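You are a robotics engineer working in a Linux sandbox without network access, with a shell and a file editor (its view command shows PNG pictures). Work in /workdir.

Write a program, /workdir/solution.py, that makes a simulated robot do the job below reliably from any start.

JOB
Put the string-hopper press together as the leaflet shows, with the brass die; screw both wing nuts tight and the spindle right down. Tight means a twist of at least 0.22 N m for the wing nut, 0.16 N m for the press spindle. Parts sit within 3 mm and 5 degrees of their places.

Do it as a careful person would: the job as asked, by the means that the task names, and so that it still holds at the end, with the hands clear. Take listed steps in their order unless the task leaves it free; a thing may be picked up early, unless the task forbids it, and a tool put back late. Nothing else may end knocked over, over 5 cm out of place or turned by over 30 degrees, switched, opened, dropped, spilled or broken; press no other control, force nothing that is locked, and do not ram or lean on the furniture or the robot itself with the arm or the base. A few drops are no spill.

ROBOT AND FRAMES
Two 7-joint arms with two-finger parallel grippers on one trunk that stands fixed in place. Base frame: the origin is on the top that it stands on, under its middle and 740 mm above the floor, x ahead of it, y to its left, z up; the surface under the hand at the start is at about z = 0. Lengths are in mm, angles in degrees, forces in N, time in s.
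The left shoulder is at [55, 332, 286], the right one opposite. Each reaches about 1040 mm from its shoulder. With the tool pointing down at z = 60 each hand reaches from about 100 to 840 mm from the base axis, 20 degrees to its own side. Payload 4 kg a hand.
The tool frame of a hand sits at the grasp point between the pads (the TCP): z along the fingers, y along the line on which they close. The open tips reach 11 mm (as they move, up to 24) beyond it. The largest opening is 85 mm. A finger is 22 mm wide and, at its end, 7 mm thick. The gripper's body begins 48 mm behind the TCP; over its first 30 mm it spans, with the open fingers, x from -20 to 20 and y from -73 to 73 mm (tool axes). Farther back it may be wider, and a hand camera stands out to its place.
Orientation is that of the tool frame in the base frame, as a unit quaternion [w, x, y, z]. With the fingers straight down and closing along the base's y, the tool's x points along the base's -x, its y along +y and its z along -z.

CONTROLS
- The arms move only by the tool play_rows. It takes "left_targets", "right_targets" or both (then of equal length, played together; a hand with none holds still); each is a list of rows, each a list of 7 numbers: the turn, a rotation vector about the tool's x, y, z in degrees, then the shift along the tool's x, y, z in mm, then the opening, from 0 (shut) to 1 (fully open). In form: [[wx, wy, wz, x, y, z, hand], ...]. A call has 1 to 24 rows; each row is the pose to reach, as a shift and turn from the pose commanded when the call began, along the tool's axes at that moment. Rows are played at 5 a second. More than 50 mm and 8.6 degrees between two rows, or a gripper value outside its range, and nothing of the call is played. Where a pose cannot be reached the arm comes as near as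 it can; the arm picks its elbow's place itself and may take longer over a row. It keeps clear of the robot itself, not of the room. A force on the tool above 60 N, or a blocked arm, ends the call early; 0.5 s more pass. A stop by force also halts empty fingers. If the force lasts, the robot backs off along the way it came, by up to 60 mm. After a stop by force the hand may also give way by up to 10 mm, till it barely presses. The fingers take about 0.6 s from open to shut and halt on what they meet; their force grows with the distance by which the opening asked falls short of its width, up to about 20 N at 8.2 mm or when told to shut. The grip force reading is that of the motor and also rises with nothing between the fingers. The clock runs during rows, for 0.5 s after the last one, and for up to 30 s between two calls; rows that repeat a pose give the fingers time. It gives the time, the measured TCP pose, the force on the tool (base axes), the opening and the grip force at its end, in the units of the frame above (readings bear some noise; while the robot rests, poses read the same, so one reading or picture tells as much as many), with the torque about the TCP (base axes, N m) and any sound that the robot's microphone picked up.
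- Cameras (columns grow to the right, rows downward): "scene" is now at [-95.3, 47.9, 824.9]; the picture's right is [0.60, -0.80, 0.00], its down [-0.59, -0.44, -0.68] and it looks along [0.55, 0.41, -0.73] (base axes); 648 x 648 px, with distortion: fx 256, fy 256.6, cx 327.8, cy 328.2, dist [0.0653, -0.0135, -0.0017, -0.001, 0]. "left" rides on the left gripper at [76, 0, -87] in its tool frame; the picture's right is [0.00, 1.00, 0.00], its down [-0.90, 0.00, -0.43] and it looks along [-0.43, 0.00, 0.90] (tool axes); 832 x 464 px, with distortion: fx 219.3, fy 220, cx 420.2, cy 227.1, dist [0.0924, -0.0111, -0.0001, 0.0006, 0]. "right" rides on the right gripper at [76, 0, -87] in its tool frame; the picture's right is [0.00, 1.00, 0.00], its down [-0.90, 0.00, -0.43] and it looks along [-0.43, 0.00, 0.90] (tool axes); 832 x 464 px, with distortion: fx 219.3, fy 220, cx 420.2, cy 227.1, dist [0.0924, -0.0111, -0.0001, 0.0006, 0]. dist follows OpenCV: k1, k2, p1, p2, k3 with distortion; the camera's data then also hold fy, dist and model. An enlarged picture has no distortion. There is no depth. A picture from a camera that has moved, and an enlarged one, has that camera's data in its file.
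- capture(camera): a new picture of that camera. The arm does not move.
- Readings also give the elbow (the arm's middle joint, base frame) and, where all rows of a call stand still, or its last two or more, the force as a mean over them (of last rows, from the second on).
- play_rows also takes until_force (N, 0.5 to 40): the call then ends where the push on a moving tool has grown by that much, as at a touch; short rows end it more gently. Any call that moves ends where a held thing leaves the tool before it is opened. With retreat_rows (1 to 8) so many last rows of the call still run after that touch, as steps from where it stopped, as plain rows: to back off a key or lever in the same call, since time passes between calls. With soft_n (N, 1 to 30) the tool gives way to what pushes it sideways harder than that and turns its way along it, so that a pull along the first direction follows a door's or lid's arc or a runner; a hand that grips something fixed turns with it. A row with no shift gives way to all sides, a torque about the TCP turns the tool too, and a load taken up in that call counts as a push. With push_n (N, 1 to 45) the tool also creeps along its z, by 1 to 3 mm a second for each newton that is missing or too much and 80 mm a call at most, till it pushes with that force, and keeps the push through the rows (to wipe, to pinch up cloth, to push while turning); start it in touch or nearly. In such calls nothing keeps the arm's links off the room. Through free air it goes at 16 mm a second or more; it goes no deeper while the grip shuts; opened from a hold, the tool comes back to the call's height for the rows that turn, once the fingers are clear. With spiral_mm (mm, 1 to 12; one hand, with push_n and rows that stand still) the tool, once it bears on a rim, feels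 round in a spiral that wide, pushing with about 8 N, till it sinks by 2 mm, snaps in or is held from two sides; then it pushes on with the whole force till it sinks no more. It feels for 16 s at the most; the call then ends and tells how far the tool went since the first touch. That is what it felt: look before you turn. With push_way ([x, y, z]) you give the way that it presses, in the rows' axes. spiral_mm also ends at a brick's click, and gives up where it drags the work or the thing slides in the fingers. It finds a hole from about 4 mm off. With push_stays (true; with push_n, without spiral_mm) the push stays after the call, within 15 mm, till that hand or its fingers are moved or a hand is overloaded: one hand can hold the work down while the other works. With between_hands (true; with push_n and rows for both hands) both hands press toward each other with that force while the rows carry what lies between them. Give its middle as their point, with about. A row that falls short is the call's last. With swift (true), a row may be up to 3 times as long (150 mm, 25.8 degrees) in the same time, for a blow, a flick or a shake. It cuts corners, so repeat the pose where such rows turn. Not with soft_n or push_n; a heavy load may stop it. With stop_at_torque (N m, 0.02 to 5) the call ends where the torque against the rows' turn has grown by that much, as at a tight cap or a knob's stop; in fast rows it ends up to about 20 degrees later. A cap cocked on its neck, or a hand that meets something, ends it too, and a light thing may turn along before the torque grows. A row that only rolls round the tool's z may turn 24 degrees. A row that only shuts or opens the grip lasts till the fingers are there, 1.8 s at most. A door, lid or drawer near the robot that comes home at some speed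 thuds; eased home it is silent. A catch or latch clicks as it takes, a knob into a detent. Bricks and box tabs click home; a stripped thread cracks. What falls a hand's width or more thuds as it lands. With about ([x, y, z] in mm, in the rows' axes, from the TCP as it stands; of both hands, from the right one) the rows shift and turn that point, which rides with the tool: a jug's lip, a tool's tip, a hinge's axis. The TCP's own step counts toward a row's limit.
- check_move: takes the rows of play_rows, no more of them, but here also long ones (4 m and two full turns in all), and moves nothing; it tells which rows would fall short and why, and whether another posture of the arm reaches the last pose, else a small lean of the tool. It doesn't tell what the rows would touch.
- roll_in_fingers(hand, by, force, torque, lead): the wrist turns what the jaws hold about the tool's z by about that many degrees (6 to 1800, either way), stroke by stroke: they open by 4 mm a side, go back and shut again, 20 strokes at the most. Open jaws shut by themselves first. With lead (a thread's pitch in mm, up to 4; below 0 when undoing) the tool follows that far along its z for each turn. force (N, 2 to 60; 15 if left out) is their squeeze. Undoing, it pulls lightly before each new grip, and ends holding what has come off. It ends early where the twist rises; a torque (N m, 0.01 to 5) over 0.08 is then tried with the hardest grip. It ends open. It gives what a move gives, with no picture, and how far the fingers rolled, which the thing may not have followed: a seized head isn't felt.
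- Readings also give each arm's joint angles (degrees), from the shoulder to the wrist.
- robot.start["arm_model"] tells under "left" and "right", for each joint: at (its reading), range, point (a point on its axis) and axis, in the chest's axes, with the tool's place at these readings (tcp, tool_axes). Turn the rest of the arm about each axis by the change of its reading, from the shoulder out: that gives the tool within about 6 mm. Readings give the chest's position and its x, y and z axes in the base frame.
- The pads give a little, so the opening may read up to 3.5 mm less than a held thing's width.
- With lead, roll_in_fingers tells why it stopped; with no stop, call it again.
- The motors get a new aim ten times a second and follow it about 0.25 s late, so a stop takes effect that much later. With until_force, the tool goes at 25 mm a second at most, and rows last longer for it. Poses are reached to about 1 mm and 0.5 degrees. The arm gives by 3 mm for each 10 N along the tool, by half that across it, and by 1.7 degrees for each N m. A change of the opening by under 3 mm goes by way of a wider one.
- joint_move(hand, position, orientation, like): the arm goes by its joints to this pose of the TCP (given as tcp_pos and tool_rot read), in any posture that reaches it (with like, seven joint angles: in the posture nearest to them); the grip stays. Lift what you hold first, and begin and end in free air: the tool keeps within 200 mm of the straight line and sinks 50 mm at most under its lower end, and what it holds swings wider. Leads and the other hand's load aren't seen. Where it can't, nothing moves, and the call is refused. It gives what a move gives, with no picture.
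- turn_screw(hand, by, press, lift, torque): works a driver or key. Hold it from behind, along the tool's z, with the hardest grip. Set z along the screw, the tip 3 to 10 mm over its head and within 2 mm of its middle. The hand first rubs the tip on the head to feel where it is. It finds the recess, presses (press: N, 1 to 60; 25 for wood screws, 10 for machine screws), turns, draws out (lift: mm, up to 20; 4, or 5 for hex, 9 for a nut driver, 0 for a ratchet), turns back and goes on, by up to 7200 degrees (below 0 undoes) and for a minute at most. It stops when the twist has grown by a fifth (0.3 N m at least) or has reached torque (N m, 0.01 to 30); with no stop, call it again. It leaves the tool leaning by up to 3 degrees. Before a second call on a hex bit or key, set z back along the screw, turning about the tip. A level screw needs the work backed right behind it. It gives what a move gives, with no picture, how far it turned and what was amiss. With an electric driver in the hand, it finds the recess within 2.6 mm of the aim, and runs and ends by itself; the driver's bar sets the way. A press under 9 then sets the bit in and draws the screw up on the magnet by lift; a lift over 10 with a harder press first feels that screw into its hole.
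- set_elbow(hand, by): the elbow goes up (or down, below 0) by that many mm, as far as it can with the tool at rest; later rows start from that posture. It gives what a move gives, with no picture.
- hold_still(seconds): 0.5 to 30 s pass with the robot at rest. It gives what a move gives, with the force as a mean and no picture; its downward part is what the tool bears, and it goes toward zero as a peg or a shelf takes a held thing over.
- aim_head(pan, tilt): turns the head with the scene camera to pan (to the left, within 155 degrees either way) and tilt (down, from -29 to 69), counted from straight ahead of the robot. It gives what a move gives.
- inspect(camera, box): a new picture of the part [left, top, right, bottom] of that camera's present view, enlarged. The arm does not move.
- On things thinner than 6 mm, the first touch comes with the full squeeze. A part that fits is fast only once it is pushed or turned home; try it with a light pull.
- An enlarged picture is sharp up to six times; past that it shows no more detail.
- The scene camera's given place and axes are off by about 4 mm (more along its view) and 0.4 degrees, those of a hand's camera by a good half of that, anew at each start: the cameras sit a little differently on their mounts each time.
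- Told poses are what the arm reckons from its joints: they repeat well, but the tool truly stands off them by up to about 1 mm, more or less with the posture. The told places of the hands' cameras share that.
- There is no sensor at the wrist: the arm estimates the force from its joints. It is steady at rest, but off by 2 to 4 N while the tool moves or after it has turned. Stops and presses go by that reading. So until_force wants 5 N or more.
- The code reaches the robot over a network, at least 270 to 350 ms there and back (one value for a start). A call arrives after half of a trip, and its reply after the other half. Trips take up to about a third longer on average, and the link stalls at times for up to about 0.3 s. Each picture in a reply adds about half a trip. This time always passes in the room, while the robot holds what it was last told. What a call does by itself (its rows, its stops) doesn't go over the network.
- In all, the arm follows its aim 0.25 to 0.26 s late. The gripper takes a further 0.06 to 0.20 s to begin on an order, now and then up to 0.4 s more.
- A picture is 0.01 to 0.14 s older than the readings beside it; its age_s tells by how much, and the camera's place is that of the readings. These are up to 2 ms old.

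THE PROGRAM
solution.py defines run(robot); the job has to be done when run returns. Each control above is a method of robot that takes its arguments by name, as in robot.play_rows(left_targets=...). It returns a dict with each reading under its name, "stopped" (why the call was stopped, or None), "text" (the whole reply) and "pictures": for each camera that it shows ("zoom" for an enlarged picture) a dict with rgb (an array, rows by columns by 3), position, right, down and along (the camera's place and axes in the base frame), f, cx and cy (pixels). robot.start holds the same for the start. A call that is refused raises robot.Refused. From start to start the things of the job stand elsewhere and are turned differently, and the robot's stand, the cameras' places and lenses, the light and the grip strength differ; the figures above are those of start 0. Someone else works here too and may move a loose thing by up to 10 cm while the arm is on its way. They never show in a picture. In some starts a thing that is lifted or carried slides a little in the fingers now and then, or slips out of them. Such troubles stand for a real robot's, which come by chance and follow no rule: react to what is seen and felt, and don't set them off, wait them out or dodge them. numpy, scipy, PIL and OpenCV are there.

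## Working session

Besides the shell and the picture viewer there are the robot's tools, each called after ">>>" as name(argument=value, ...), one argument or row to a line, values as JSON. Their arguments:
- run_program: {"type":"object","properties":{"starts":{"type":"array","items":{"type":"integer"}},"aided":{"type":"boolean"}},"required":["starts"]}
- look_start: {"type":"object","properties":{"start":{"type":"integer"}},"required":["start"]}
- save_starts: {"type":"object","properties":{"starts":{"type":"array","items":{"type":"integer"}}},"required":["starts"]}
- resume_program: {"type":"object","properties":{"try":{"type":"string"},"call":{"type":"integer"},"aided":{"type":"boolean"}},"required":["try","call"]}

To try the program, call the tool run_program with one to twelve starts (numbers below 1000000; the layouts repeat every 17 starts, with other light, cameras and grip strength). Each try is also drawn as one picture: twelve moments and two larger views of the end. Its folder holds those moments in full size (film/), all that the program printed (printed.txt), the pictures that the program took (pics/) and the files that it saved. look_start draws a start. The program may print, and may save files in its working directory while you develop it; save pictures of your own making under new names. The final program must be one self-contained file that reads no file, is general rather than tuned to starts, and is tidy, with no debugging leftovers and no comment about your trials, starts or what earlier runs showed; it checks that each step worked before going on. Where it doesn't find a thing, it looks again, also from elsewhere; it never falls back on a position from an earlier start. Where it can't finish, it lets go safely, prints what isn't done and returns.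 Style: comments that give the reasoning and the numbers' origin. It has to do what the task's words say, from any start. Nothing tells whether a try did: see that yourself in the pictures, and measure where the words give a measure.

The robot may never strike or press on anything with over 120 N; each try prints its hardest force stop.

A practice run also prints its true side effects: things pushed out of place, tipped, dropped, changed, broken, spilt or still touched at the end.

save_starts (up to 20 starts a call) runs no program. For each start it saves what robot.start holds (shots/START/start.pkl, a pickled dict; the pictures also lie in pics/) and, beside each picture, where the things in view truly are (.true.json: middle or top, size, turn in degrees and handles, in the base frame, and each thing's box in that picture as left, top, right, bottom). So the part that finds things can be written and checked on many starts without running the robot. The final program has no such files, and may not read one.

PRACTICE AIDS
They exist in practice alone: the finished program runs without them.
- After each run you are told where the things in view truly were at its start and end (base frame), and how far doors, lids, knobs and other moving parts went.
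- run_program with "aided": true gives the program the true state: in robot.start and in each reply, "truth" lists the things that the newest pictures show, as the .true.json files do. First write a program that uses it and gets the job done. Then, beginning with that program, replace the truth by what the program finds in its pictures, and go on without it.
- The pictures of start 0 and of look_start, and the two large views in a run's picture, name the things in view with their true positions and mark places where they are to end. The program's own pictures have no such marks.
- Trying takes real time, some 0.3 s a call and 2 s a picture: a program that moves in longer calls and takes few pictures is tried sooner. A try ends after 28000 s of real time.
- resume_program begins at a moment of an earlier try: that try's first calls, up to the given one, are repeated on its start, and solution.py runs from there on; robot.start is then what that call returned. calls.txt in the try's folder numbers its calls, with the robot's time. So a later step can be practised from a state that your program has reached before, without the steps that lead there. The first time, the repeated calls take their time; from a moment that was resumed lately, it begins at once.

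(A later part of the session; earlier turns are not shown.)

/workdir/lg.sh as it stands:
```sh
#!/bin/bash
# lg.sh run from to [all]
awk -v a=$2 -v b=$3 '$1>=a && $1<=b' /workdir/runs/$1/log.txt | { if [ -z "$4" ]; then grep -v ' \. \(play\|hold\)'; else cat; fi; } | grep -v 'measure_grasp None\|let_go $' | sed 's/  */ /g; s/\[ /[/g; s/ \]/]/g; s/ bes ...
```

>>> run_program(
  starts=[313,314,315,318,320,321,323,325],
  aided=true,
)

```text
start 313: the program ran to its end; ended at 1520 s after 784 calls; force stops 0; side effects: none; picture: runs/049_start313/film.png
truly, at the start (base frame, mm): press stand middle [357.0, 548.0, 97.0], turned -135.0 degrees; brass die middle [477.0, 729.0, 8.0], turned 121.0 degrees; press barrel middle [305.0, 661.0, 28.0], turned 42.0 degrees; wooden piston middle [587.0, 699.0, 36.0], turned -87.0 degrees; press bridge middle [435.0, 419.0, 11.0], turned -102.0 degrees; wing nut middle [205.0, 490.0, 12.0], turned 158.0 degrees; press spindle middle [344.0, 266.0, 13.0], turned 104.0 degrees; leaflet middle [218.0, -91.0, 133.0], turned -135.0 degrees; leaflet middle [610.0, 284.0, 133.0], turned -136.0 degrees; spindle holder middle [283.0, 361.0, 26.0], turned -135.0 degrees; star die middle [591.0, 583.0, 8.0], turned 45.0 degrees; brown mailer tuck flap middle [130.0, 39.0, 2.0], turned to -0.0 degrees (shut 90.0, open 0.0); brown mailer left lid wing middle [149.0, 172.0, 2.0], turned to 0.0 degrees (shut 90.0, open 0.0); lotus knob middle [629.0, 749.0, 27.0], turned 45.0 degrees
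truly, at the end (base frame, mm): press stand middle [357.0, 548.0, 97.0], turned -135.0 degrees; brass die middle [358.0, 547.0, 74.0], turned 123.0 degrees; press barrel middle [358.0, 548.0, 97.0], turned 4.0 degrees; wooden piston middle [358.0, 549.0, 105.0], turned -147.0 degrees; press bridge middle [358.0, 549.0, 180.0], turned -135.0 degrees; wing nut middle [306.0, 497.0, 197.0], turned -88.0 degrees; wing nut middle [408.0, 599.0, 197.0], turned -97.0 degrees; press spindle middle [358.0, 549.0, 188.0], turned 58.0 degrees; spindle holder middle [279.0, 363.0, 26.0], turned -133.0 degrees; star die middle [591.0, 583.0, 8.0], turned 45.0 degrees; leaflet middle [218.0, -91.0, 133.0], turned -135.0 degrees
truly, parts that move: brown mailer tuck flap turns from 90 (shut) to 0 (open) degrees: -0 at the start, -0 to -0 on the way, -0 at the end; brown mailer left lid wing turns from 90 (shut) to 0 (open) degrees: 0 at the start, 0 to 0 on the way, 0 at the end; brown mailer left inner wall turns from 90 (shut) to 0 (open) degrees: 0 at the start, 0 to 0 on the way, 0 at the end; brown mailer left wall top turns from 90 (shut) to 0 (open) degrees: 0 at the start, 0 to 0 on the way, 0 at the end; brown mailer left front ear turns from 90 (shut) to 0 (open) degrees: -0 at the start, -0 to -0 on the way, -0 at the end; brown mailer left outer wall turns from 90 (shut) to 0 (open) degrees: -0 at the start, -0 to -0 on the way, -0 at the end; brown mailer left back ear turns from 90 (shut) to 0 (open) degrees: 0 at the start, 0 to 0 on the way, 0 at the end; brown mailer front wall turns from 90 (shut) to 0 (open) degrees: 0 at the start, 0 to 0 on the way, 0 at the end
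[90] brass die: TESTDROP | [120] brass die: stopped in row 18 (left hand): the force on the tool changed by as much as was asked; the commanded pose now lies on the row's line, as far along as the tool got | [171] barrel: TESTDROP | [222] bridge: TESTDROP | [278] wing nut: TESTDROP | [366] wing nut: it has shifted in the fingers | [373] wing nut: it has shifted in the fingers | [380] wing nut: it has shifted in the fingers | [509] wing nut: TESTDROP | [661] spindle: TESTDROP | [784] The press is put together and tight. cpu 326 mem 374

start 314: the program ran to its end; ended at 1370 s after 707 calls; force stops 0; side effects: none; picture: runs/049_start314/film.png
truly, at the start (base frame, mm): press stand middle [367.0, 595.0, 97.0], turned -133.0 degrees; brass die middle [177.0, 575.0, 8.0], turned 141.0 degrees; press barrel middle [436.0, 762.0, 28.0], turned 14.0 degrees; wooden piston middle [523.0, 691.0, 36.0], turned 34.0 degrees; press bridge middle [430.0, 414.0, 11.0], turned -125.0 degrees; wing nut middle [204.0, 491.0, 12.0], turned 172.0 degrees; press spindle middle [317.0, 250.0, 13.0], turned -40.0 degrees; leaflet middle [218.0, -91.0, 133.0], turned -135.0 degrees; spindle holder middle [283.0, 361.0, 26.0], turned -135.0 degrees; leaflet middle [618.0, 368.0, 133.0], turned -138.0 degrees; star die middle [591.0, 583.0, 8.0], turned 45.0 degrees; brown mailer tuck flap middle [130.0, 39.0, 2.0], turned to -0.0 degrees (shut 90.0, open 0.0); brown mailer left lid wing middle [149.0, 172.0, 2.0], turned to 0.0 degrees (shut 90.0, open 0.0); brown mailer lid middle [72.0, 97.0, 2.0], turned to -0.0 degrees (shut 90.0, open 0.0)
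truly, at the end (base frame, mm): press stand middle [367.0, 595.0, 97.0], turned -133.0 degrees; brass die middle [367.0, 595.0, 74.0], turned 51.0 degrees; press barrel middle [367.0, 595.0, 97.0], turned -160.0 degrees; wooden piston middle [367.0, 594.0, 105.0], turned -109.0 degrees; press bridge middle [368.0, 596.0, 180.0], turned -133.0 degrees; wing nut middle [318.0, 543.0, 197.0], turned 86.0 degrees; wing nut middle [417.0, 647.0, 197.0], turned -76.0 degrees; press spindle middle [368.0, 596.0, 188.0], turned 58.0 degrees; spindle holder middle [283.0, 361.0, 26.0], turned -135.0 degrees; star die middle [591.0, 583.0, 8.0], turned 45.0 degrees; leaflet middle [218.0, -91.0, 133.0], turned -135.0 degrees; leaflet middle [618.0, 368.0, 133.0], turned -138.0 degrees
truly, parts that move: brown mailer tuck flap turns from 90 (shut) to 0 (open) degrees: -0 at the start, -0 to -0 on the way, -0 at the end; brown mailer left lid wing turns from 90 (shut) to 0 (open) degrees: 0 at the start, 0 to 0 on the way, 0 at the end; brown mailer lid turns from 90 (shut) to 0 (open) degrees: -0 at the start, -0 to -0 on the way, -0 at the end; brown mailer left inner wall turns from 90 (shut) to 0 (open) degrees: 0 at the start, 0 to 0 on the way, 0 at the end; brown mailer left wall top turns from 90 (shut) to 0 (open) degrees: 0 at the start, 0 to 0 on the way, 0 at the end; brown mailer left front ear turns from 90 (shut) to 0 (open) degrees: -0 at the start, -0 to -0 on the way, -0 at the end; brown mailer left back ear turns from 90 (shut) to 0 (open) degrees: 0 at the start, 0 to 0 on the way, 0 at the end; brown mailer left outer wall turns from 90 (shut) to 0 (open) degrees: -0 at the start, -0 to -0 on the way, -0 at the end
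[86] brass die: it is not where it was | [110] brass die: TESTDROP | [163] barrel: TESTDROP | [230] piston: TESTDROP | [455] wing nut: TESTDROP | [593] spindle: TESTDROP | [707] The press is put together and tight. cpu 157 mem 193

start 315: the program ran to its end; ended at 1554 s after 840 calls; force stops 0; side effects: none; picture: runs/049_start315/film.png
truly, at the start (base frame, mm): press stand middle [197.0, -400.0, 97.0], turned 85.0 degrees; brass die middle [140.0, -570.0, 8.0], turned 52.0 degrees; press barrel middle [272.0, -569.0, 28.0], turned 174.0 degrees; wooden piston middle [65.0, -681.0, 36.0], turned 67.0 degrees; press bridge middle [319.0, -300.0, 11.0], turned -89.0 degrees; wing nut middle [356.0, -117.0, 12.0], turned 117.0 degrees; wing nut middle [249.0, -210.0, 12.0], turned 28.0 degrees; press spindle middle [72.0, -116.0, 13.0], turned 174.0 degrees; oil cup middle [318.0, -719.0, 14.0], turned 65.0 degrees; brown mailer left front ear middle [326.0, 13.0, 2.0], turned to -0.0 degrees (shut 90.0, open 0.0); oil cup middle [232.0, -714.0, 14.0], turned 120.0 degrees; brown mailer front wall middle [327.0, 130.0, 2.0], turned to 0.0 degrees (shut 90.0, open 0.0); oil cup middle [319.0, -809.0, 14.0], turned 100.0 degrees; lotus knob middle [135.0, -725.0, 27.0], turned -90.0 degrees; brown mailer left inner wall middle [240.0, -64.0, 2.0], turned to 0.0 degrees (shut 90.0, open 0.0); brown mailer left wall top middle [240.0, -30.0, 2.0], turned to 0.0 degrees (shut 90.0, open 0.0)
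truly, at the end (base frame, mm): press stand middle [198.0, -400.0, 97.0], turned 85.0 degrees; brass die middle [198.0, -400.0, 74.0], turned 74.0 degrees; press barrel middle [199.0, -400.0, 97.0], turned -172.0 degrees; wooden piston middle [199.0, -400.0, 105.0], turned 27.0 degrees; press bridge middle [250.0, -473.0, 53.0], turned 147.0 degrees; wing nut middle [356.0, -117.0, 12.0], turned 117.0 degrees; wing nut middle [249.0, -210.0, 12.0], turned 28.0 degrees; press spindle middle [72.0, -116.0, 13.0], turned 174.0 degrees; spindle holder middle [105.0, -205.0, 26.0], turned 90.0 degrees; brown mailer left inner wall middle [240.0, -64.0, 2.0], turned to 0.0 degrees (shut 90.0, open 0.0); brown mailer left wall top middle [240.0, -30.0, 2.0], turned to 0.0 degrees (shut 90.0, open 0.0); brown mailer left back ear middle [154.0, 13.0, 2.0], turned to 0.0 degrees (shut 90.0, open 0.0); brown mailer left outer wall middle [240.0, 3.0, 2.0], turned to -0.0 degrees (shut 90.0, open 0.0); brown mailer left lid wing middle [67.0, 23.0, 2.0], turned to 0.0 degrees (shut 90.0, open 0.0); star die middle [45.0, -580.0, 8.0], turned -90.0 degrees; lotus knob middle [135.0, -725.0, 27.0], turned -90.0 degrees
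truly, parts that move: brown mailer left front ear turns from 90 (shut) to 0 (open) degrees: -0 at the start, -0 to -0 on the way, -0 at the end; brown mailer front wall turns from 90 (shut) to 0 (open) degrees: 0 at the start, 0 to 0 on the way, 0 at the end; brown mailer left inner wall turns from 90 (shut) to 0 (open) degrees: 0 at the start, 0 to 0 on the way, 0 at the end; brown mailer left wall top turns from 90 (shut) to 0 (open) degrees: 0 at the start, 0 to 0 on the way, 0 at the end; brown mailer left outer wall turns from 90 (shut) to 0 (open) degrees: -0 at the start, -0 to -0 on the way, -0 at the end; brown mailer back wall turns from 90 (shut) to 0 (open) degrees: -0 at the start, -0 to -0 on the way, -0 at the end; brown mailer right inner wall turns from 90 (shut) to 0 (open) degrees: 0 at the start, 0 to 0 on the way, 0 at the end; brown mailer right front ear turns from 90 (shut) to 0 (open) degrees: -0 at the start, -0 to -0 on the way, -0 at the end
[95] brass die: TESTDROP | [170] piston: row 1 steps farther than a row can; nothing moved | [273] bridge: TESTDROP | [291] bridge: it is not where it was | [319] bridge: it is not where it was | [355] bridge: the hands find no way to move it | [373] bridge: it is not where it was | [417] bridge: the fingers did not close on it | [440] bridge: it is not where it was | [466] bridge: the hands find no way to move it | [471] bridge: the hands find no way to move it | [505] bridge: it is not where it was | [838] Stopped: the bridge is nowhere to be seen | [840] Not done: bridge, wing nut, wing nut, spindle cpu 661 mem 210

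start 318: the program ran to its end; ended at 2169 s after 1222 calls; force stops 0; side effects: press rest was pushed out of place; press die was dropped, not set down; press bridge was dropped, not set down; picture: runs/049_start318/film.png
truly, at the start (base frame, mm): press stand middle [402.0, 511.0, 97.0], turned -47.0 degrees; brass die middle [213.0, 527.0, 8.0], turned 129.0 degrees; press barrel middle [471.0, 631.0, 28.0], turned 167.0 degrees; wooden piston middle [560.0, 693.0, 36.0], turned -98.0 degrees; press bridge middle [450.0, 326.0, 11.0], turned -130.0 degrees; wing nut middle [298.0, 412.0, 12.0], turned 136.0 degrees; wing nut middle [192.0, 453.0, 12.0], turned -72.0 degrees; press spindle middle [346.0, 208.0, 13.0], turned 61.0 degrees; leaflet middle [252.0, -123.0, 133.0], turned -136.0 degrees; brown mailer tuck flap middle [166.0, 4.0, 2.0], turned to -0.0 degrees (shut 90.0, open 0.0); brown mailer left lid wing middle [184.0, 137.0, 2.0], turned to 0.0 degrees (shut 90.0, open 0.0); spindle holder middle [318.0, 325.0, 26.0], turned -135.0 degrees; brown mailer lid middle [108.0, 62.0, 2.0], turned to -0.0 degrees (shut 90.0, open 0.0); leaflet middle [672.0, 283.0, 133.0], turned -133.0 degrees; star die middle [626.0, 548.0, 8.0], turned 45.0 degrees; brown mailer left back ear middle [129.0, 206.0, 2.0], turned to 0.0 degrees (shut 90.0, open 0.0)
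truly, at the end (base frame, mm): press stand middle [402.0, 511.0, 97.0], turned -47.0 degrees; brass die middle [403.0, 511.0, 74.0], turned 138.0 degrees; press barrel middle [404.0, 511.0, 97.0], turned 170.0 degrees; wooden piston middle [403.0, 512.0, 105.0], turned -115.0 degrees; press bridge middle [403.0, 511.0, 180.0], turned 133.0 degrees; wing nut middle [353.0, 564.0, 197.0], turned -80.0 degrees; wing nut middle [452.0, 459.0, 197.0], turned 72.0 degrees; press spindle middle [466.0, 192.0, 41.0], turned 46.0 degrees; spindle holder middle [421.0, 237.0, 26.0], turned -129.0 degrees; leaflet middle [252.0, -123.0, 133.0], turned -136.0 degrees; leaflet middle [674.0, 283.0, 133.0], turned -133.0 degrees
truly, parts that move: brown mailer tuck flap turns from 90 (shut) to 0 (open) degrees: -0 at the start, -0 to -0 on the way, -0 at the end; brown mailer left lid wing turns from 90 (shut) to 0 (open) degrees: 0 at the start, 0 to 0 on the way, 0 at the end; brown mailer lid turns from 90 (shut) to 0 (open) degrees: -0 at the start, -0 to -0 on the way, -0 at the end; brown mailer left back ear turns from 90 (shut) to 0 (open) degrees: 0 at the start, 0 to 0 on the way, 0 at the end; brown mailer left inner wall turns from 90 (shut) to 0 (open) degrees: 0 at the start, 0 to 0 on the way, 0 at the end; brown mailer left wall top turns from 90 (shut) to 0 (open) degrees: 0 at the start, 0 to 0 on the way, 0 at the end; brown mailer left front ear turns from 90 (shut) to 0 (open) degrees: -0 at the start, -0 to -0 on the way, -0 at the end; brown mailer left outer wall turns from 90 (shut) to 0 (open) degrees: -0 at the start, -0 to -0 on the way, -0 at the end
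[76] brass die: it is not where it was | [100] brass die: TESTDROP | [150] barrel: TESTDROP | [199] piston: TESTDROP | [274] bridge: TESTDROP | [329] wing nut: TESTDROP | [546] wing nut: TESTDROP | [764] spindle: TESTDROP | [811] spindle: the arm fell short of its pose | [844] spindle: stopped in row 10 (left hand): the force on the tool changed by as much as was asked; the commanded pose now lies on the row's line, as far along as the tool got | [881] spindle: it is not where it was | [905] spindle: it is not where it was | [1219] Stopped: the spindle is nowhere to be seen | [1222] Not done: spindle cpu 575 mem 351

start 320: the program ran to its end; ended at 1905 s after 969 calls; force stops 0; side effects: none; picture: runs/049_start320/film.png
truly, at the start (base frame, mm): press stand middle [343.0, 616.0, 97.0], turned 50.0 degrees; brass die middle [444.0, 795.0, 8.0], turned -108.0 degrees; press barrel middle [234.0, 705.0, 28.0], turned -45.0 degrees; wooden piston middle [304.0, 759.0, 36.0], turned -138.0 degrees; press bridge middle [436.0, 474.0, 11.0], turned 53.0 degrees; wing nut middle [179.0, 532.0, 12.0], turned -177.0 degrees; wing nut middle [236.0, 427.0, 12.0], turned 171.0 degrees; press spindle middle [398.0, 296.0, 13.0], turned -111.0 degrees; leaflet middle [218.0, -91.0, 133.0], turned -135.0 degrees; brown mailer tuck flap middle [130.0, 39.0, 2.0], turned to -0.0 degrees (shut 90.0, open 0.0); brown mailer left lid wing middle [149.0, 172.0, 2.0], turned to 0.0 degrees (shut 90.0, open 0.0); brown mailer lid middle [72.0, 97.0, 2.0], turned to -0.0 degrees (shut 90.0, open 0.0); spindle holder middle [283.0, 361.0, 26.0], turned -135.0 degrees; leaflet middle [619.0, 349.0, 133.0], turned -124.0 degrees; brown mailer left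 inner wall middle [88.0, 356.0, 2.0], turned to 0.0 degrees (shut 90.0, open 0.0)
truly, at the end (base frame, mm): press stand middle [343.0, 616.0, 97.0], turned 50.0 degrees; brass die middle [343.0, 615.0, 74.0], turned 8.0 degrees; press barrel middle [344.0, 615.0, 97.0], turned -115.0 degrees; wooden piston middle [344.0, 615.0, 105.0], turned -163.0 degrees; press bridge middle [344.0, 616.0, 180.0], turned 50.0 degrees; wing nut middle [389.0, 671.0, 197.0], turned 111.0 degrees; wing nut middle [297.0, 561.0, 197.0], turned -67.0 degrees; press spindle middle [344.0, 616.0, 188.0], turned -130.0 degrees; spindle holder middle [283.0, 361.0, 26.0], turned -135.0 degrees; leaflet middle [218.0, -91.0, 133.0], turned -135.0 degrees; star die middle [591.0, 583.0, 8.0], turned 45.0 degrees
truly, parts that move: brown mailer tuck flap turns from 90 (shut) to 0 (open) degrees: -0 at the start, -0 to -0 on the way, -0 at the end; brown mailer left lid wing turns from 90 (shut) to 0 (open) degrees: 0 at the start, 0 to 0 on the way, 0 at the end; brown mailer lid turns from 90 (shut) to 0 (open) degrees: -0 at the start, -0 to -0 on the way, -0 at the end; brown mailer left inner wall turns from 90 (shut) to 0 (open) degrees: 0 at the start, 0 to 0 on the way, 0 at the end; brown mailer left wall top turns from 90 (shut) to 0 (open) degrees: 0 at the start, 0 to 0 on the way, 0 at the end; brown mailer left front ear turns from 90 (shut) to 0 (open) degrees: -0 at the start, -0 to -0 on the way, -0 at the end; brown mailer left back ear turns from 90 (shut) to 0 (open) degrees: 0 at the start, 0 to 0 on the way, 0 at the end; brown mailer left outer wall turns from 90 (shut) to 0 (open) degrees: -0 at the start, -0 to -0 on the way, -0 at the end
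[83] brass die: TESTDROP | [140] barrel: TESTDROP | [191] bridge: TESTDROP | [211] bridge: the fingers did not close on it | [235] bridge: stopped in row 1 (left hand): the held thing left the tool; the commanded pose is now the measured one | [293] wing nut: TESTDROP | [532] wing nut: row 1 steps farther than a row can; nothing moved | [537] wing nut: the hands find no way to move it | [571] wing nut: stopped in row 6 (left hand): the held thing left the tool; the commanded pose is now the measured one | [787] spindle: TESTDROP | [969] The press is put together and tight. cpu 209 mem 285

start 321: the program ran to its end; ended at 1597 s after 842 calls; force stops 0; side effects: press spindle was dropped, not set down; press bridge was dropped, not set down; picture: runs/049_start321/film.png
truly, at the start (base frame, mm): press stand middle [368.0, 592.0, 97.0], turned -142.0 degrees; brass die middle [446.0, 740.0, 8.0], turned -55.0 degrees; press barrel middle [193.0, 629.0, 28.0], turned -126.0 degrees; wooden piston middle [408.0, 834.0, 36.0], turned 1.0 degrees; press bridge middle [461.0, 473.0, 11.0], turned 16.0 degrees; wing nut middle [137.0, 420.0, 12.0], turned 98.0 degrees; wing nut middle [227.0, 476.0, 12.0], turned -150.0 degrees; press spindle middle [346.0, 298.0, 13.0], turned 136.0 degrees; leaflet middle [218.0, -91.0, 133.0], turned -135.0 degrees; oil cup middle [496.0, 874.0, 14.0], turned -160.0 degrees; brown mailer tuck flap middle [130.0, 39.0, 2.0], turned to -0.0 degrees (shut 90.0, open 0.0); oil cup middle [554.0, 810.0, 14.0], turned -105.0 degrees; brown mailer left lid wing middle [149.0, 172.0, 2.0], turned to 0.0 degrees (shut 90.0, open 0.0)
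truly, at the end (base frame, mm): press stand middle [368.0, 592.0, 97.0], turned -142.0 degrees; brass die middle [368.0, 593.0, 74.0], turned -38.0 degrees; press barrel middle [367.0, 593.0, 97.0], turned -69.0 degrees; wooden piston middle [368.0, 593.0, 105.0], turned -103.0 degrees; press bridge middle [369.0, 593.0, 180.0], turned 38.0 degrees; wing nut middle [312.0, 548.0, 197.0], turned 86.0 degrees; wing nut middle [425.0, 637.0, 197.0], turned 95.0 degrees; press spindle middle [369.0, 593.0, 188.0], turned -157.0 degrees; spindle holder middle [281.0, 361.0, 26.0], turned -134.0 degrees; star die middle [591.0, 583.0, 8.0], turned 45.0 degrees; leaflet middle [218.0, -91.0, 133.0], turned -135.0 degrees
truly, parts that move: brown mailer tuck flap turns from 90 (shut) to 0 (open) degrees: -0 at the start, -0 to -0 on the way, -0 at the end; brown mailer left lid wing turns from 90 (shut) to 0 (open) degrees: 0 at the start, 0 to 0 on the way, 0 at the end; brown mailer left inner wall turns from 90 (shut) to 0 (open) degrees: 0 at the start, 0 to 0 on the way, 0 at the end; brown mailer left wall top turns from 90 (shut) to 0 (open) degrees: 0 at the start, 0 to 0 on the way, 0 at the end; brown mailer left front ear turns from 90 (shut) to 0 (open) degrees: -0 at the start, -0 to -0 on the way, -0 at the end; brown mailer left back ear turns from 90 (shut) to 0 (open) degrees: 0 at the start, 0 to 0 on the way, 0 at the end; brown mailer left outer wall turns from 90 (shut) to 0 (open) degrees: -0 at the start, -0 to -0 on the way, -0 at the end; brown mailer back wall turns from 90 (shut) to 0 (open) degrees: -0 at the start, -0 to -0 on the way, -0 at the end
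[89] brass die: TESTDROP | [130] barrel: it is not where it was | [153] barrel: TESTDROP | [173] barrel: stopped in row 6 (left hand): the held thing left the tool; the commanded pose is now the measured one | [222] piston: TESTDROP | [242] piston: stopped in row 1 (left hand): the held thing left the tool; the commanded pose is now the measured one | [293] bridge: TESTDROP | [351] wing nut: TESTDROP | [414] wing nut: stopped in row 7 (left hand): the held thing left the tool; the commanded pose is now the measured one | [710] spindle: TESTDROP | [842] The press is put together and tight. cpu 183 mem 189

start 323: the program ran to its end; ended at 1704 s after 861 calls; force stops 0; side effects: mailer was pushed out of place; mailer leaflet was pushed out of place; press bridge was dropped, not set down; press spindle was dropped, not set down; picture: runs/049_start323/film.png
truly, at the start (base frame, mm): press stand middle [366.0, 555.0, 97.0], turned 59.0 degrees; brass die middle [234.0, 669.0, 8.0], turned -90.0 degrees; press barrel middle [324.0, 732.0, 28.0], turned -16.0 degrees; wooden piston middle [420.0, 772.0, 36.0], turned -31.0 degrees; press bridge middle [458.0, 406.0, 11.0], turned -146.0 degrees; wing nut middle [105.0, 493.0, 12.0], turned 120.0 degrees; wing nut middle [197.0, 391.0, 12.0], turned 101.0 degrees; press spindle middle [293.0, 274.0, 13.0], turned 10.0 degrees; leaflet middle [222.0, -92.0, 133.0], turned -131.0 degrees; leaflet middle [557.0, 259.0, 133.0], turned -132.0 degrees; spindle holder middle [347.0, 303.0, 26.0], turned -120.0 degrees; brown mailer tuck flap middle [130.0, 39.0, 2.0], turned to -0.0 degrees (shut 90.0, open 0.0); brown mailer left lid wing middle [149.0, 172.0, 2.0], turned to 0.0 degrees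 (shut 90.0, open 0.0); oil cup middle [496.0, 874.0, 14.0], turned -160.0 degrees; brown mailer lid middle [72.0, 97.0, 2.0], turned to -0.0 degrees (shut 90.0, open 0.0); oil cup middle [554.0, 810.0, 14.0], turned -105.0 degrees
truly, at the end (base frame, mm): press stand middle [366.0, 555.0, 97.0], turned 59.0 degrees; brass die middle [366.0, 555.0, 74.0], turned -108.0 degrees; press barrel middle [366.0, 555.0, 97.0], turned -107.0 degrees; wooden piston middle [367.0, 555.0, 105.0], turned -56.0 degrees; press bridge middle [367.0, 555.0, 180.0], turned -121.0 degrees; wing nut middle [329.0, 493.0, 197.0], turned -83.0 degrees; wing nut middle [403.0, 617.0, 197.0], turned -71.0 degrees; press spindle middle [367.0, 555.0, 188.0], turned -123.0 degrees; spindle holder middle [356.0, 303.0, 26.0], turned -115.0 degrees; star die middle [591.0, 583.0, 8.0], turned 45.0 degrees
truly, parts that move: brown mailer tuck flap turns from 90 (shut) to 0 (open) degrees: -0 at the start, -0 to -0 on the way, -0 at the end; brown mailer left lid wing turns from 90 (shut) to 0 (open) degrees: 0 at the start, 0 to 0 on the way, 0 at the end; brown mailer lid turns from 90 (shut) to 0 (open) degrees: -0 at the start, -0 to -0 on the way, 0 at the end; brown mailer left inner wall turns from 90 (shut) to 0 (open) degrees: 0 at the start, 0 to 0 on the way, 0 at the end; brown mailer left front ear turns from 90 (shut) to 0 (open) degrees: -0 at the start, -0 to -0 on the way, -0 at the end; brown mailer left outer wall turns from 90 (shut) to 0 (open) degrees: -0 at the start, -0 to -0 on the way, -0 at the end; brown mailer left back ear turns from 90 (shut) to 0 (open) degrees: 0 at the start, 0 to 0 on the way, 0 at the end; brown mailer left wall top turns from 90 (shut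) to 0 (open) degrees: 0 at the start, 0 to 0 on the way, 0 at the end
[89] brass die: TESTDROP | [139] barrel: TESTDROP | [191] piston: TESTDROP | [255] bridge: it is not where it was | [278] bridge: TESTDROP | [291] bridge: it is not where it was | [348] wing nut: TESTDROP | [489] wing nut: TESTDROP | [515] wing nut: the fingers did not close on it | [666] spindle: TESTDROP | [738] spindle: it is not where it was | [861] The press is put together and tight. cpu 245 mem 300

start 325: the program ran to its end; ended at 1618 s after 874 calls; force stops 0; side effects: none; picture: runs/049_start325/film.png
truly, at the start (base frame, mm): press stand middle [407.0, 489.0, 97.0], turned -83.0 degrees; brass die middle [438.0, 776.0, 8.0], turned 157.0 degrees; press barrel middle [509.0, 703.0, 28.0], turned 13.0 degrees; wooden piston middle [538.0, 612.0, 36.0], turned -102.0 degrees; press bridge middle [498.0, 356.0, 11.0], turned 47.0 degrees; wing nut middle [192.0, 515.0, 12.0], turned 9.0 degrees; wing nut middle [241.0, 436.0, 12.0], turned 157.0 degrees; press spindle middle [295.0, 198.0, 13.0], turned 69.0 degrees; leaflet middle [252.0, -122.0, 133.0], turned -136.0 degrees; brown mailer tuck flap middle [166.0, 4.0, 2.0], turned to -0.0 degrees (shut 90.0, open 0.0); brown mailer left lid wing middle [184.0, 137.0, 2.0], turned to 0.0 degrees (shut 90.0, open 0.0); leaflet middle [615.0, 216.0, 133.0], turned -136.0 degrees; spindle holder middle [318.0, 325.0, 26.0], turned -135.0 degrees; brown mailer lid middle [108.0, 62.0, 2.0], turned to -0.0 degrees (shut 90.0, open 0.0); star die middle [626.0, 548.0, 8.0], turned 45.0 degrees; brown mailer left back ear middle [129.0, 206.0, 2.0], turned to 0.0 degrees (shut 90.0, open 0.0)
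truly, at the end (base frame, mm): press stand middle [407.0, 489.0, 97.0], turned -83.0 degrees; brass die middle [407.0, 489.0, 74.0], turned 145.0 degrees; press barrel middle [407.0, 488.0, 97.0], turned 21.0 degrees; wooden piston middle [408.0, 488.0, 105.0], turned -59.0 degrees; press bridge middle [407.0, 488.0, 180.0], turned -83.0 degrees; wing nut middle [398.0, 560.0, 197.0], turned -88.0 degrees; wing nut middle [415.0, 417.0, 197.0], turned -126.0 degrees; press spindle middle [407.0, 488.0, 188.0], turned 20.0 degrees; spindle holder middle [316.0, 325.0, 26.0], turned -135.0 degrees; leaflet middle [252.0, -122.0, 133.0], turned -136.0 degrees; star die middle [626.0, 548.0, 8.0], turned 45.0 degrees; leaflet middle [615.0, 216.0, 133.0], turned -136.0 degrees
truly, parts that move: brown mailer tuck flap turns from 90 (shut) to 0 (open) degrees: -0 at the start, -0 to -0 on the way, -0 at the end; brown mailer left lid wing turns from 90 (shut) to 0 (open) degrees: 0 at the start, 0 to 0 on the way, 0 at the end; brown mailer lid turns from 90 (shut) to 0 (open) degrees: -0 at the start, -0 to -0 on the way, -0 at the end; brown mailer left back ear turns from 90 (shut) to 0 (open) degrees: 0 at the start, 0 to 0 on the way, 0 at the end; brown mailer left inner wall turns from 90 (shut) to 0 (open) degrees: 0 at the start, 0 to 0 on the way, 0 at the end; brown mailer left wall top turns from 90 (shut) to 0 (open) degrees: 0 at the start, 0 to 0 on the way, 0 at the end; brown mailer left front ear turns from 90 (shut) to 0 (open) degrees: -0 at the start, -0 to -0 on the way, -0 at the end; brown mailer left outer wall turns from 90 (shut) to 0 (open) degrees: -0 at the start, -0 to -0 on the way, -0 at the end
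[79] brass die: the fingers did not close on it | [103] brass die: TESTDROP | [155] barrel: TESTDROP | [204] barrel: the arm fell short of its pose | [229] barrel: the arm finds no way there | [332] piston: TESTDROP | [384] bridge: TESTDROP | [445] wing nut: TESTDROP | [592] wing nut: TESTDROP | [738] spindle: TESTDROP | [874] The press is put together and tight. cpu 165 mem 203
```

```bash
cd /workdir && ./lg.sh 049_start315 164 172 1 | cut -c1-200; ./lg.sh 049_start320 526 534 1 | cut -c1-200; cat dev/mv.py; python3 dev/mv.py "049_start323"; python3 dev/mv.py "049_start318"; grep -n "change_to" runs/049_start323/log.txt | cut -c1-80
```

```text
 164 245.4 recognise -> piston True [64.8 -680.5 -0.5] h0.1 l0.4 m0.67 s1.00 p234 n10 | true [65. -681. 36.] y67.0 t0 err [-0.2 0.7 -0.5]
 165 249.1 . play [65.6 -681.7 84.1] F [0.1 0.6 0.7] T [-0.17 0.11 0.08] w 38.4 q [-63 36 31 110 -13 52 40]
 166 250.5 . play [65.7 -681.8 84.4] F [-0.1 -0.1 0.2] T [-0.07 0.06 0.02] w 23.5 q [-63 36 31 110 -13 52 40]
 166 250.5 put piston checkpoint 166
 166 250.5 put piston
 167 250.5 next_move -> right w24 c0.0 [65.7 -681.8 84.4] h-59.6 l165.1 => [198.7 -401.8 153.7] h-49.8 l164.8 True
 167 250.5 insert piston
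 169 254.2 . play [135.9 -646.1 145.2] F [1.1 -0.4 0.3] T [-0.04 0.25 0.06] w 0.0 q [-49 26 32 112 -9 59 27] stopped in row 8 (right hand): the held thing left the tool; the commanded pose is now the 
 170 254.2 PRINT piston: row 1 steps farther than a row can; nothing moved; trying again
 170 254.2 recover 
 171 255.8 . hold [134.9 -646.6 145.3] F [1.4 1. -1.4] T [-0.13 0.34 0.11] w 0.0 q [-50 26 32 112 -9 59 27]
 172 257.1 . play [134.9 -646.6 145.2] F [0.9 0.8 -1.6] T [-0.06 0.25 0.09] w 13.9 q [-50 26 32 112 -9 59 27]
 528 960.8 next_move -> left w41.5 c4 [236.3 438.8 33.1] h-87.9 l164.8 => [462.1 485.2 33.9] h86.1 l164.7 False
 529 965.4 . set_ [236.2 438.9 33.1] F [1.4 2.9 -1.8] T [-0.59 0.18 -0.2] w 41.5 q [-58 33 -14 141 -9 18 143]
 531 968.4 . play [235.3 438.3 77.3] F [-0.5 1.5 -1.9] T [-0.29 -0.12 -0.15] w 0.0 q [-59 23 -14 140 -11 29 143] stopped in row 4 (left hand): the held thing left the tool; the commanded pose is now t
 532 968.4 PRINT wing nut: row 1 steps farther than a row can; nothing moved; trying again
 532 968.4 recover 
 533 969.9 . hold [235.1 438.3 76.9] F [0.6 1.4 -2.2] T [-0.28 -0.01 -0.2] w 0.0 q [-59 23 -14 140 -11 29 143]
 534 971.4 . play [235.1 438.3 76.9] F [1.4 1.5 -1.8] T [-0.29 0.08 -0.21] w 13.9 q [-59 23 -14 140 -11 29 143]
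# which non-job things moved, and when
import sys,glob,pickle,numpy as np
JOB={'brass die','press barrel','wooden piston','press bridge','wing nut','press spindle'}
for d in sorted(glob.glob('/workdir/runs/'+sys.argv[1])):
    f=open(d+'/log.pkl','rb'); seen=[]; out=[]
    while True:
        try: x=pickle.load(f)
        except Exception: break
        if x[0]!='view': continue
        for t in x[6] or ():
            if t['name'] in JOB or 'centre' not in t: continue
            c=np.array(t['centre']); m=[s for s in seen if s[0]==t['name'] and np.linalg.norm(s[1]-c)<35]
            if not m: seen.append([t['name'],c,x[1]]); continue
            s=m[0]
            if np.linalg.norm(s[1]-c)>1.5: out.append(f"{t['name']} {s[1].astype(int)}@{s[2]}->{(c-s[1]).astype(int)}@{x[1]}"); s[1]=c
            s[2]=x[1]
    print(d.split('/')[-1],'; '.join(out))
049_start323 spindle holder [347 303  26]@658->[9 0 0]@671; leaflet [557 259 133]@658->[ 3 -2  0]@671; leaflet [181 -62 133]@721->[ 0 -6  0]@738; leaflet [560 257 133]@673->[17 -5  0]@738
049_start318 spindle holder [318 325  26]@756->[-1 -4  0]@769; spindle holder [399 217  26]@843->[22 20  0]@853; leaflet [672 283 133]@843->[2 0 0]@853
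92:  92  149.7     change_to left
123: 119  188.9     change_to left
152: 142  222.4     change_to left
185: 171  263.2     change_to left
214: 194  297.1     change_to left
252: 228  353.9     change_to left
283: 257  394.3     change_to left
311: 281  426.7     change_to left
326: 293  453.1     change_to left
360: 323  518.8     change_to left
389: 351  565.3     change_to left
414: 376  622.9     change_to left
449: 404  671.3     change_to left
454: 406  672.6       change_to left
553: 492  900.6     change_to left
577: 517  937.1     change_to left
610: 553  994.9     change_to left
648: 584 1047.0     change_to left
653: 586 1048.3       change_to left
754: 669 1277.0     change_to left
760: 675 1278.4   change_to right
800: 706 1356.5     change_to right
815: 721 1378.7   change_to left
836: 740 1413.2     change_to left
889: 790 1498.4     change_to left
894: 792 1499.7       change_to left
```

```bash
cd /workdir && ./lg.sh 049_start323 655 742 1 | sed 's/ T \[[^]]*\]//' | cut -c1-175; ./lg.sh 049_start323 0 4 1 | cut -c1-170
```

```text
 655 1248.8 recognise -> spindle True [290.1 318.4 16.] h6.1 l95.6 m0.47 s1.00 p104 n32 | true [295. 274. 13.] y6.0 t96 err [-1.5 -0.2 -5.1]
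 656 1252.3 . play [292.2 231.5 70.9] F [0.3 -1.4 -0.6] w 31.7 q [1 32 -27 126 16 42 -47]
 657 1253.7 . hold [292.1 231.7 71.] F [-0.1 -2.4 -0.7] w 31.7 q [1 32 -27 126 17 42 -47]
 658 1253.7 recognise -> spindle True [289.8 318.6 15.8] h6.1 l95.6 m0.44 s1.00 p87 n32 | true [295. 274. 13.] y6.0 t96 err [-1. 0.1 -3.]
 659 1258.6 . play [279.4 234.3 28.7] F [-1. 0.8 1.] w 31.7 q [4 38 -23 129 20 33 -50]
 660 1260.1 . play [279.9 233.9 28.4] F [-0.9 0.5 -0.4] w 17.9 q [4 38 -22 129 20 33 -50]
 660 1260.1 put spindle checkpoint 660
 660 1260.1 put spindle
 661 1260.1 next_move -> left w18 c3 [279.9 233.9 28.4] h7.5 l164.2 => [342. 542.1 234.5] h59.3 l90.1 True
 661 1260.1 insert spindle
 663 1268.0 . play [367. 399.5 285.6] F [-2.5 1. 0.4] w 17.9 q [-56 36 -31 89 -16 98 -4]
 664 1269.9 . play [358.6 433.2 296.7] F [-3.2 1.6 0.8] w 34.3 q [-75 39 -34 96 -28 94 12] heard: thud
 665 1271.3 . hold [358.7 433.2 296.5] F [-2.9 1.3 0.8] w 34.3 q [-75 39 -34 96 -28 94 12]
 666 1272.7 . play [358.7 433.3 297.8] F [-3.6 2.3 1.6] w 0.0 q [-75 39 -34 96 -28 94 12]
 666 1272.7 PRINT spindle: TESTDROP; trying again
 666 1272.7 recover 
 667 1274.1 . hold [358.7 433.3 297.8] F [-3.5 2.5 1.5] w 0.0 q [-75 39 -34 96 -28 94 12]
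 668 1275.4 . play [358.7 433.3 297.8] F [-3.4 2.7 1.6] w 14.0 q [-75 39 -34 96 -28 94 12]
 669 1277.0 . play [356.6 460.8 311.3] F [-3.7 2.2 0.3] w 14.0 q [-76 39 -33 91 -27 99 11]
 669 1277.0 search spindle
 669 1277.0 change_to left
 670 1278.4 . hold [356.6 460.3 311.2] F [-3.7 2.8 0.] w 14.0 q [-76 40 -33 91 -27 99 11]
 671 1278.4 recognise -> spindle False [372.6 417.1 -0.1] h71.5 l0.0 m0.16 s0.87 p-22 n11 | true [308. 136. 13.] y-88.0 t96 err [64.6 281.1 31.9]
 673 1278.4 recognise -> spindle True [265.8 135.4 19.] h92.6 l96.6 m0.47 s1.00 p100 n30 | true [308. 136. 13.] y-88.0 t96 err [2.5 1.4 0.8]
 675 1278.4 next_move -> right w26.768557133484194 c8.0 [280.4 137.8 27.2] h150.0 l165.0 => [224.4 174.3 25.6] h-167.7 l164.0 False
 675 1278.4 next_move -> right w26.768557133484194 c8.0 [280.4 137.8 27.2] h150.0 l165.0 => [224.4 174.3 25.6] h-167.7 l164.0 False
 675 1278.4 change_to right
 676 1291.9 . set_ [356.8 460.1 311.1] F [-3.4 3.9 -0.3] w 14.0 q [-68 37 -19 91 -31 103 18]
 678 1294.6 . play [342.2 440. 311.3] F [-2.4 1.8 0.2] w 14.0 q [-54 19 -19 93 -14 94 7]
 679 1296.8 . play [356.1 460. 359.9] F [-0.5 2. -1.3] w 14.0 q [-44 2 -21 95 1 83 0]
 680 1301.4 . play [105.4 587.4 419.9] F [-0.9 2.1 0.2] w 84.8 q [-69 -8 10 93 1 95 -2]
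 681 1302.8 . hold [105.4 587.2 419.9] F [-1. 2.1 0.1] w 84.8 q [-69 -8 10 93 1 95 -2]
 682 1307.1 . play [401. -100.3 419.2] F [4.6 -4.7 0.9] w 85.3 q [44 14 15 71 -4 96 4]
 683 1310.7 . play [242. 197.9 358.8] F [3.5 -3.3 1.5] w 85.3 q [72 36 3 46 -2 98 1]
 684 1312.0 . hold [242.4 197.2 359.3] F [3. -2.9 1.3] w 85.3 q [72 36 3 46 -2 98 1]
 685 1312.0 pads [-0. -2.4 -2.1] [0.1 -0.1 -0.1] 0.84
 685 1312.0 pads [-0. -2.4 -2.1] [0.1 -0.1 -0.1] 0.84
 685 1312.0 pads [-0. -2.4 -2.1] [0.1 -0.1 -0.1] 0.84
 685 1312.0 pads [-0. -2.4 -2.1] [0.1 -0.1 -0.1] 0.84
 685 1312.0 pads [-0. -2.4 -2.1] [0.1 -0.1 -0.1] 0.84
 685 1312.0 pads [-0. -2.4 -2.1] [0.1 -0.1 -0.1] 0.84
 685 1312.0 pads [-0. -2.4 -2.1] [0.1 -0.1 -0.1] 0.84
 687 1312.0 next_move -> right w26.768557133484194 c8.0 [280.4 137.8 27.2] h150.0 l165.0 => [224.4 174.3 25.6] h-167.7 l164.0 False
 687 1312.0 next_move -> right w26.768557133484194 c8.0 [280.4 137.8 27.2] h150.0 l165.0 => [224.4 174.3 25.6] h-167.7 l164.0 False
 687 1312.0 pick spindle w26.768557133484194 [280.4 137.8 27.2] h150.0 l165.0
 689 1323.3 . play [242.1 199.2 124.] F [4.6 -5.1 0.] w 85.3 q [72 43 3 77 -3 60 2]
 690 1325.7 . play [260.1 185.5 124.2] F [1.6 -2.5 0.7] w 85.3 q [72 44 -4 76 14 63 34]
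 691 1327.7 . play [258.1 150.5 123.7] F [1.9 -2.4 0.1] w 85.3 q [71 42 -9 83 23 62 60]
 692 1329.1 . hold [258.1 150.5 123.5] F [1.7 -2.1 -0.3] w 85.3 q [71 42 -9 83 23 62 60]
 693 1329.1 recognise -> spindle True [262.6 134.5 18.4] h92.3 l96.6 m0.60 s1.00 p168 n20 | true [308. 136. 13.] y-88.0 t96 err [-1.2 0.5 0.5]
 694 1332.3 . play [267.6 142.9 69.8] F [0.5 -2.5 3.] w 40.3 q [70 46 -8 87 25 55 58]
 695 1333.7 . hold [267.3 143.2 70.1] F [1.1 -2.4 2.2] w 40.3 q [70 46 -8 87 25 55 58]
 696 1333.7 recognise -> spindle True [262.7 134.9 18.] h92.3 l96.4 m0.63 s0.82 p139 n20 | true [308. 136. 13.] y-88.0 t96 err [-0.5 0.7 -0.2]
 697 1337.7 . play [277. 136.7 26.2] F [-0.5 1.9 0.7] w 40.8 q [70 50 -7 88 27 49 56]
 698 1339.2 . play [277. 136.7 26.2] F [0.3 1.5 -1.3] w 13.3 q [70 50 -7 89 27 49 56]
 698 1339.2 put spindle checkpoint 698
 698 1339.2 put spindle
 699 1339.2 next_move -> right w13.3 c8.0 [277. 136.7 26.2] h149.7 l164.9 => [217.2 187.7 25.6] h162.3 l164.1 False
 701 1343.6 . play [277.9 136.3 200.5] F [-0.4 1.4 -3.7] w 13.3 q [67 36 -10 79 22 71 65]
 702 1346.5 . play [248.4 163.9 188.8] F [-1.4 0.9 -3.9] w 13.3 q [72 38 -11 78 23 70 67]
 703 1348.5 . play [216.9 187.4 70.6] F [-0.2 3.4 -3.] w 13.3 q [76 48 -10 83 29 56 61]
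 704 1352.9 . play [217.1 188. 33.4] F [-1.2 -1.8 -1.4] w 13.3 q [77 51 -10 84 30 52 59] stopped in row 18 (right hand): the force on the tool changed by as much as was asked;
 705 1355.0 . play [217.2 187.1 32.3] F [-1.6 -0.2 1.1] w 27.3 q [77 51 -10 84 30 52 59]
 706 1356.5 . play [205.4 190.1 75.] F [0.5 0.7 -0.8] w 27.3 q [77 48 -11 82 28 57 61]
 706 1356.5 search spindle
 706 1356.5 change_to right
 707 1357.9 . hold [205.4 190.2 74.7] F [0.4 0.1 0.2] w 27.3 q [77 48 -11 82 28 57 61]
 708 1357.9 recognise -> spindle False [319.4 130.9 0.3] h-119.0 l69.8 m0.34 s0.45 p15 n19 | true [249. 177. 12.] y-108.0 t93 err [34.7 -23.6 3.9]
 710 1357.9 recognise -> spindle False [200.4 -6.5 2.6] h-150.5 l74.7 m0.26 s1.00 p3 n18 | true [249. 177. 12.] y-108.0 t93 err [-70.2 -145.9 2.4]
 711 1357.9 recognise -> spindle False [199.9 24.2 8.3] h-143.9 l66.4 m0.29 s1.00 p13 n30 | true [249. 177. 12.] y-108.0 t93 err [-74.9 -120.6 14.3]
 712 1357.9 recognise -> spindle False [137.3 93.9 1.9] h-134.6 l42.3 m0.32 s0.75 p14 n30 | true [249. 177. 12.] y-108.0 t93 err [-133.4 -62.1 23.2]
 713 1357.9 recognise -> spindle False [383.3 343.5 15.6] h-25.7 l93.4 m0.31 s0.59 p15 n43 | true [249. 177. 12.] y-108.0 t93 err [114.9 126. 0.9]
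 714 1357.9 recognise -> spindle False [46.6 208. 3.7] h65.7 l59.5 m0.25 s0.43 p1 n18 | true [249. 177. 12.] y-108.0 t93 err [-167.6 13.9 14.6]
 716 1371.2 . play [202.1 153.5 127.4] F [-0.5 -2.9 -2.1] w 27.3 q [75 38 -8 88 20 58 41]
 717 1373.5 . play [179.7 79.8 127.] F [0.1 -4.4 -0.2] w 27.3 q [75 29 -1 105 4 47 9]
 718 1375.7 . play [168.7 58.1 262.5] F [1.6 -5.1 -2.3] w 27.3 q [74 16 0 97 0 68 0]
 719 1377.3 . play [168.6 58.5 262.2] F [1.9 -4. -0.8] w 85.3 q [74 16 0 97 0 68 0]
 720 1378.7 . hold [168.7 58.5 262.2] F [2.2 -3.8 -0.7] w 85.3 q [74 16 0 97 0 68 0]
 721 1378.7 recognise -> spindle True [291.6 188.3 -2.5] h-106.0 l12.8 m0.46 s0.70 p46 n31 | true [249. 177. 12.] y-108.0 t93 err [33. 8.7 29.4]
 721 1378.7 next_move -> left w18 c0.0 [269.2 180.3 96.8] h-103.0 l155.8 => [369.2 553.9 255.1] h-15.5 l165.0 True
 721 1378.7 change_to left
 723 1382.9 . play [169.6 62.2 262.1] F [2.7 -3.9 -0.8] w 85.3 q [74 16 0 96 0 68 0]
 724 1384.6 . play [168.7 57.5 359.8] F [2.2 -6. -2.3] w 85.3 q [73 12 -1 83 0 85 0]
 725 1390.0 . play [322.5 -328.1 421.7] F [0.5 -6.9 -2.] w 85.3 q [40 -10 32 93 5 95 -7]
 726 1391.4 . hold [322.4 -328.1 421.6] F [1.1 -6.7 -1.6] w 85.3 q [40 -10 32 93 5 95 -7]
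 727 1393.9 . play [270.2 482.5 360.] F [0.3 2.9 0.2] w 84.8 q [-48 -7 -10 103 -1 84 2]
 728 1395.2 . hold [270.1 483. 360.2] F [0.6 2.2 -0.6] w 84.8 q [-48 -7 -10 103 -1 84 2]
 730 1395.2 next_move -> left w18 c0.0 [269.2 180.3 96.8] h-103.0 l155.8 => [369.2 553.9 255.1] h-15.5 l165.0 True
 730 1395.2 pick spindle w18 [269.2 180.3 96.8] h-103.0 l155.8
 732 1399.0 . play [290.1 456.6 210.7] F [-1.6 1.5 -0.1] w 84.8 q [-41 3 -15 124 4 55 0]
 733 1401.3 . play [322.2 358.5 188.1] F [-0.4 1.7 0.3] w 84.8 q [-25 10 -33 124 18 55 -5]
 734 1403.6 . play [305.7 236.9 188.] F [0.4 2.4 1.6] w 84.8 q [0 15 -47 124 30 62 -4]
 735 1405.8 . play [241.8 150.7 188.6] F [0.6 2.5 2.2] w 84.8 q [22 19 -60 126 38 67 0]
 736 1407.6 . set_ [242.1 150.5 188.6] F [-0.2 3.4 2.] w 84.8 q [34 14 -42 126 33 63 8]
 737 1408.9 . hold [242.1 150.6 188.6] F [-0.2 3.2 2.3] w 84.8 q [34 14 -42 126 33 63 8]
 738 1408.9 recognise -> spindle False [338.3 210.5 2.5] h-83.3 l31.5 m0.15 s1.00 p-30 n20 | true [250. 176. 13.] y-107.0 t96 err [64.8 34.8 27.9]
 738 1408.9 PRINT spindle: it is not where it was; trying again
 738 1408.9 recover 
 739 1411.7 . hold [242.2 150.6 188.6] F [-0.1 3.6 2.2] w 84.8 q [34 14 -42 126 33 63 8]
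 740 1413.2 . play [233.5 141. 216.4] F [0.8 1.8 2.2] w 84.8 q [34 12 -44 122 30 68 11]
 740 1413.2 search spindle
 740 1413.2 change_to left
 741 1414.5 . hold [233.6 141.3 216.1] F [0.6 1.7 2.3] w 84.8 q [34 12 -44 122 30 68 11]
 742 1414.5 recognise -> spindle False [367.3 282.9 0.8] h-37.9 l53.1 m0.25 s1.00 p1 n19 | true [250. 176. 13.] y-107.0 t96 err [90.5 82.9 14.8]
 1 4.9 . play [209. 781.6 283.] F [-0.3 0.6 -0.8] T [0. -0.15 0.01] w 85.3 q [-60 24 18 81 -7 76 -102]
 2 8.4 . play [209. 781.6 283.] F [-0.2 1.4 -0.6] T [-0.21 -0.19 0.09] w 85.3 q [-60 24 18 81 -7 76 -102]
 3 9.7 . hold [209. 781.6 283.1] F [-0.5 1.4 -0.6] T [-0.21 -0.19 0.01] w 85.3 q [-60 24 18 81 -7 76 -102]
 4 14.2 . play [399.3 776. 359.9] F [0.4 -2.8 -6.] T [-0.02 -0.05 -0.15] w 85.3 q [-57 37 -10 45 6 99 -3]
```

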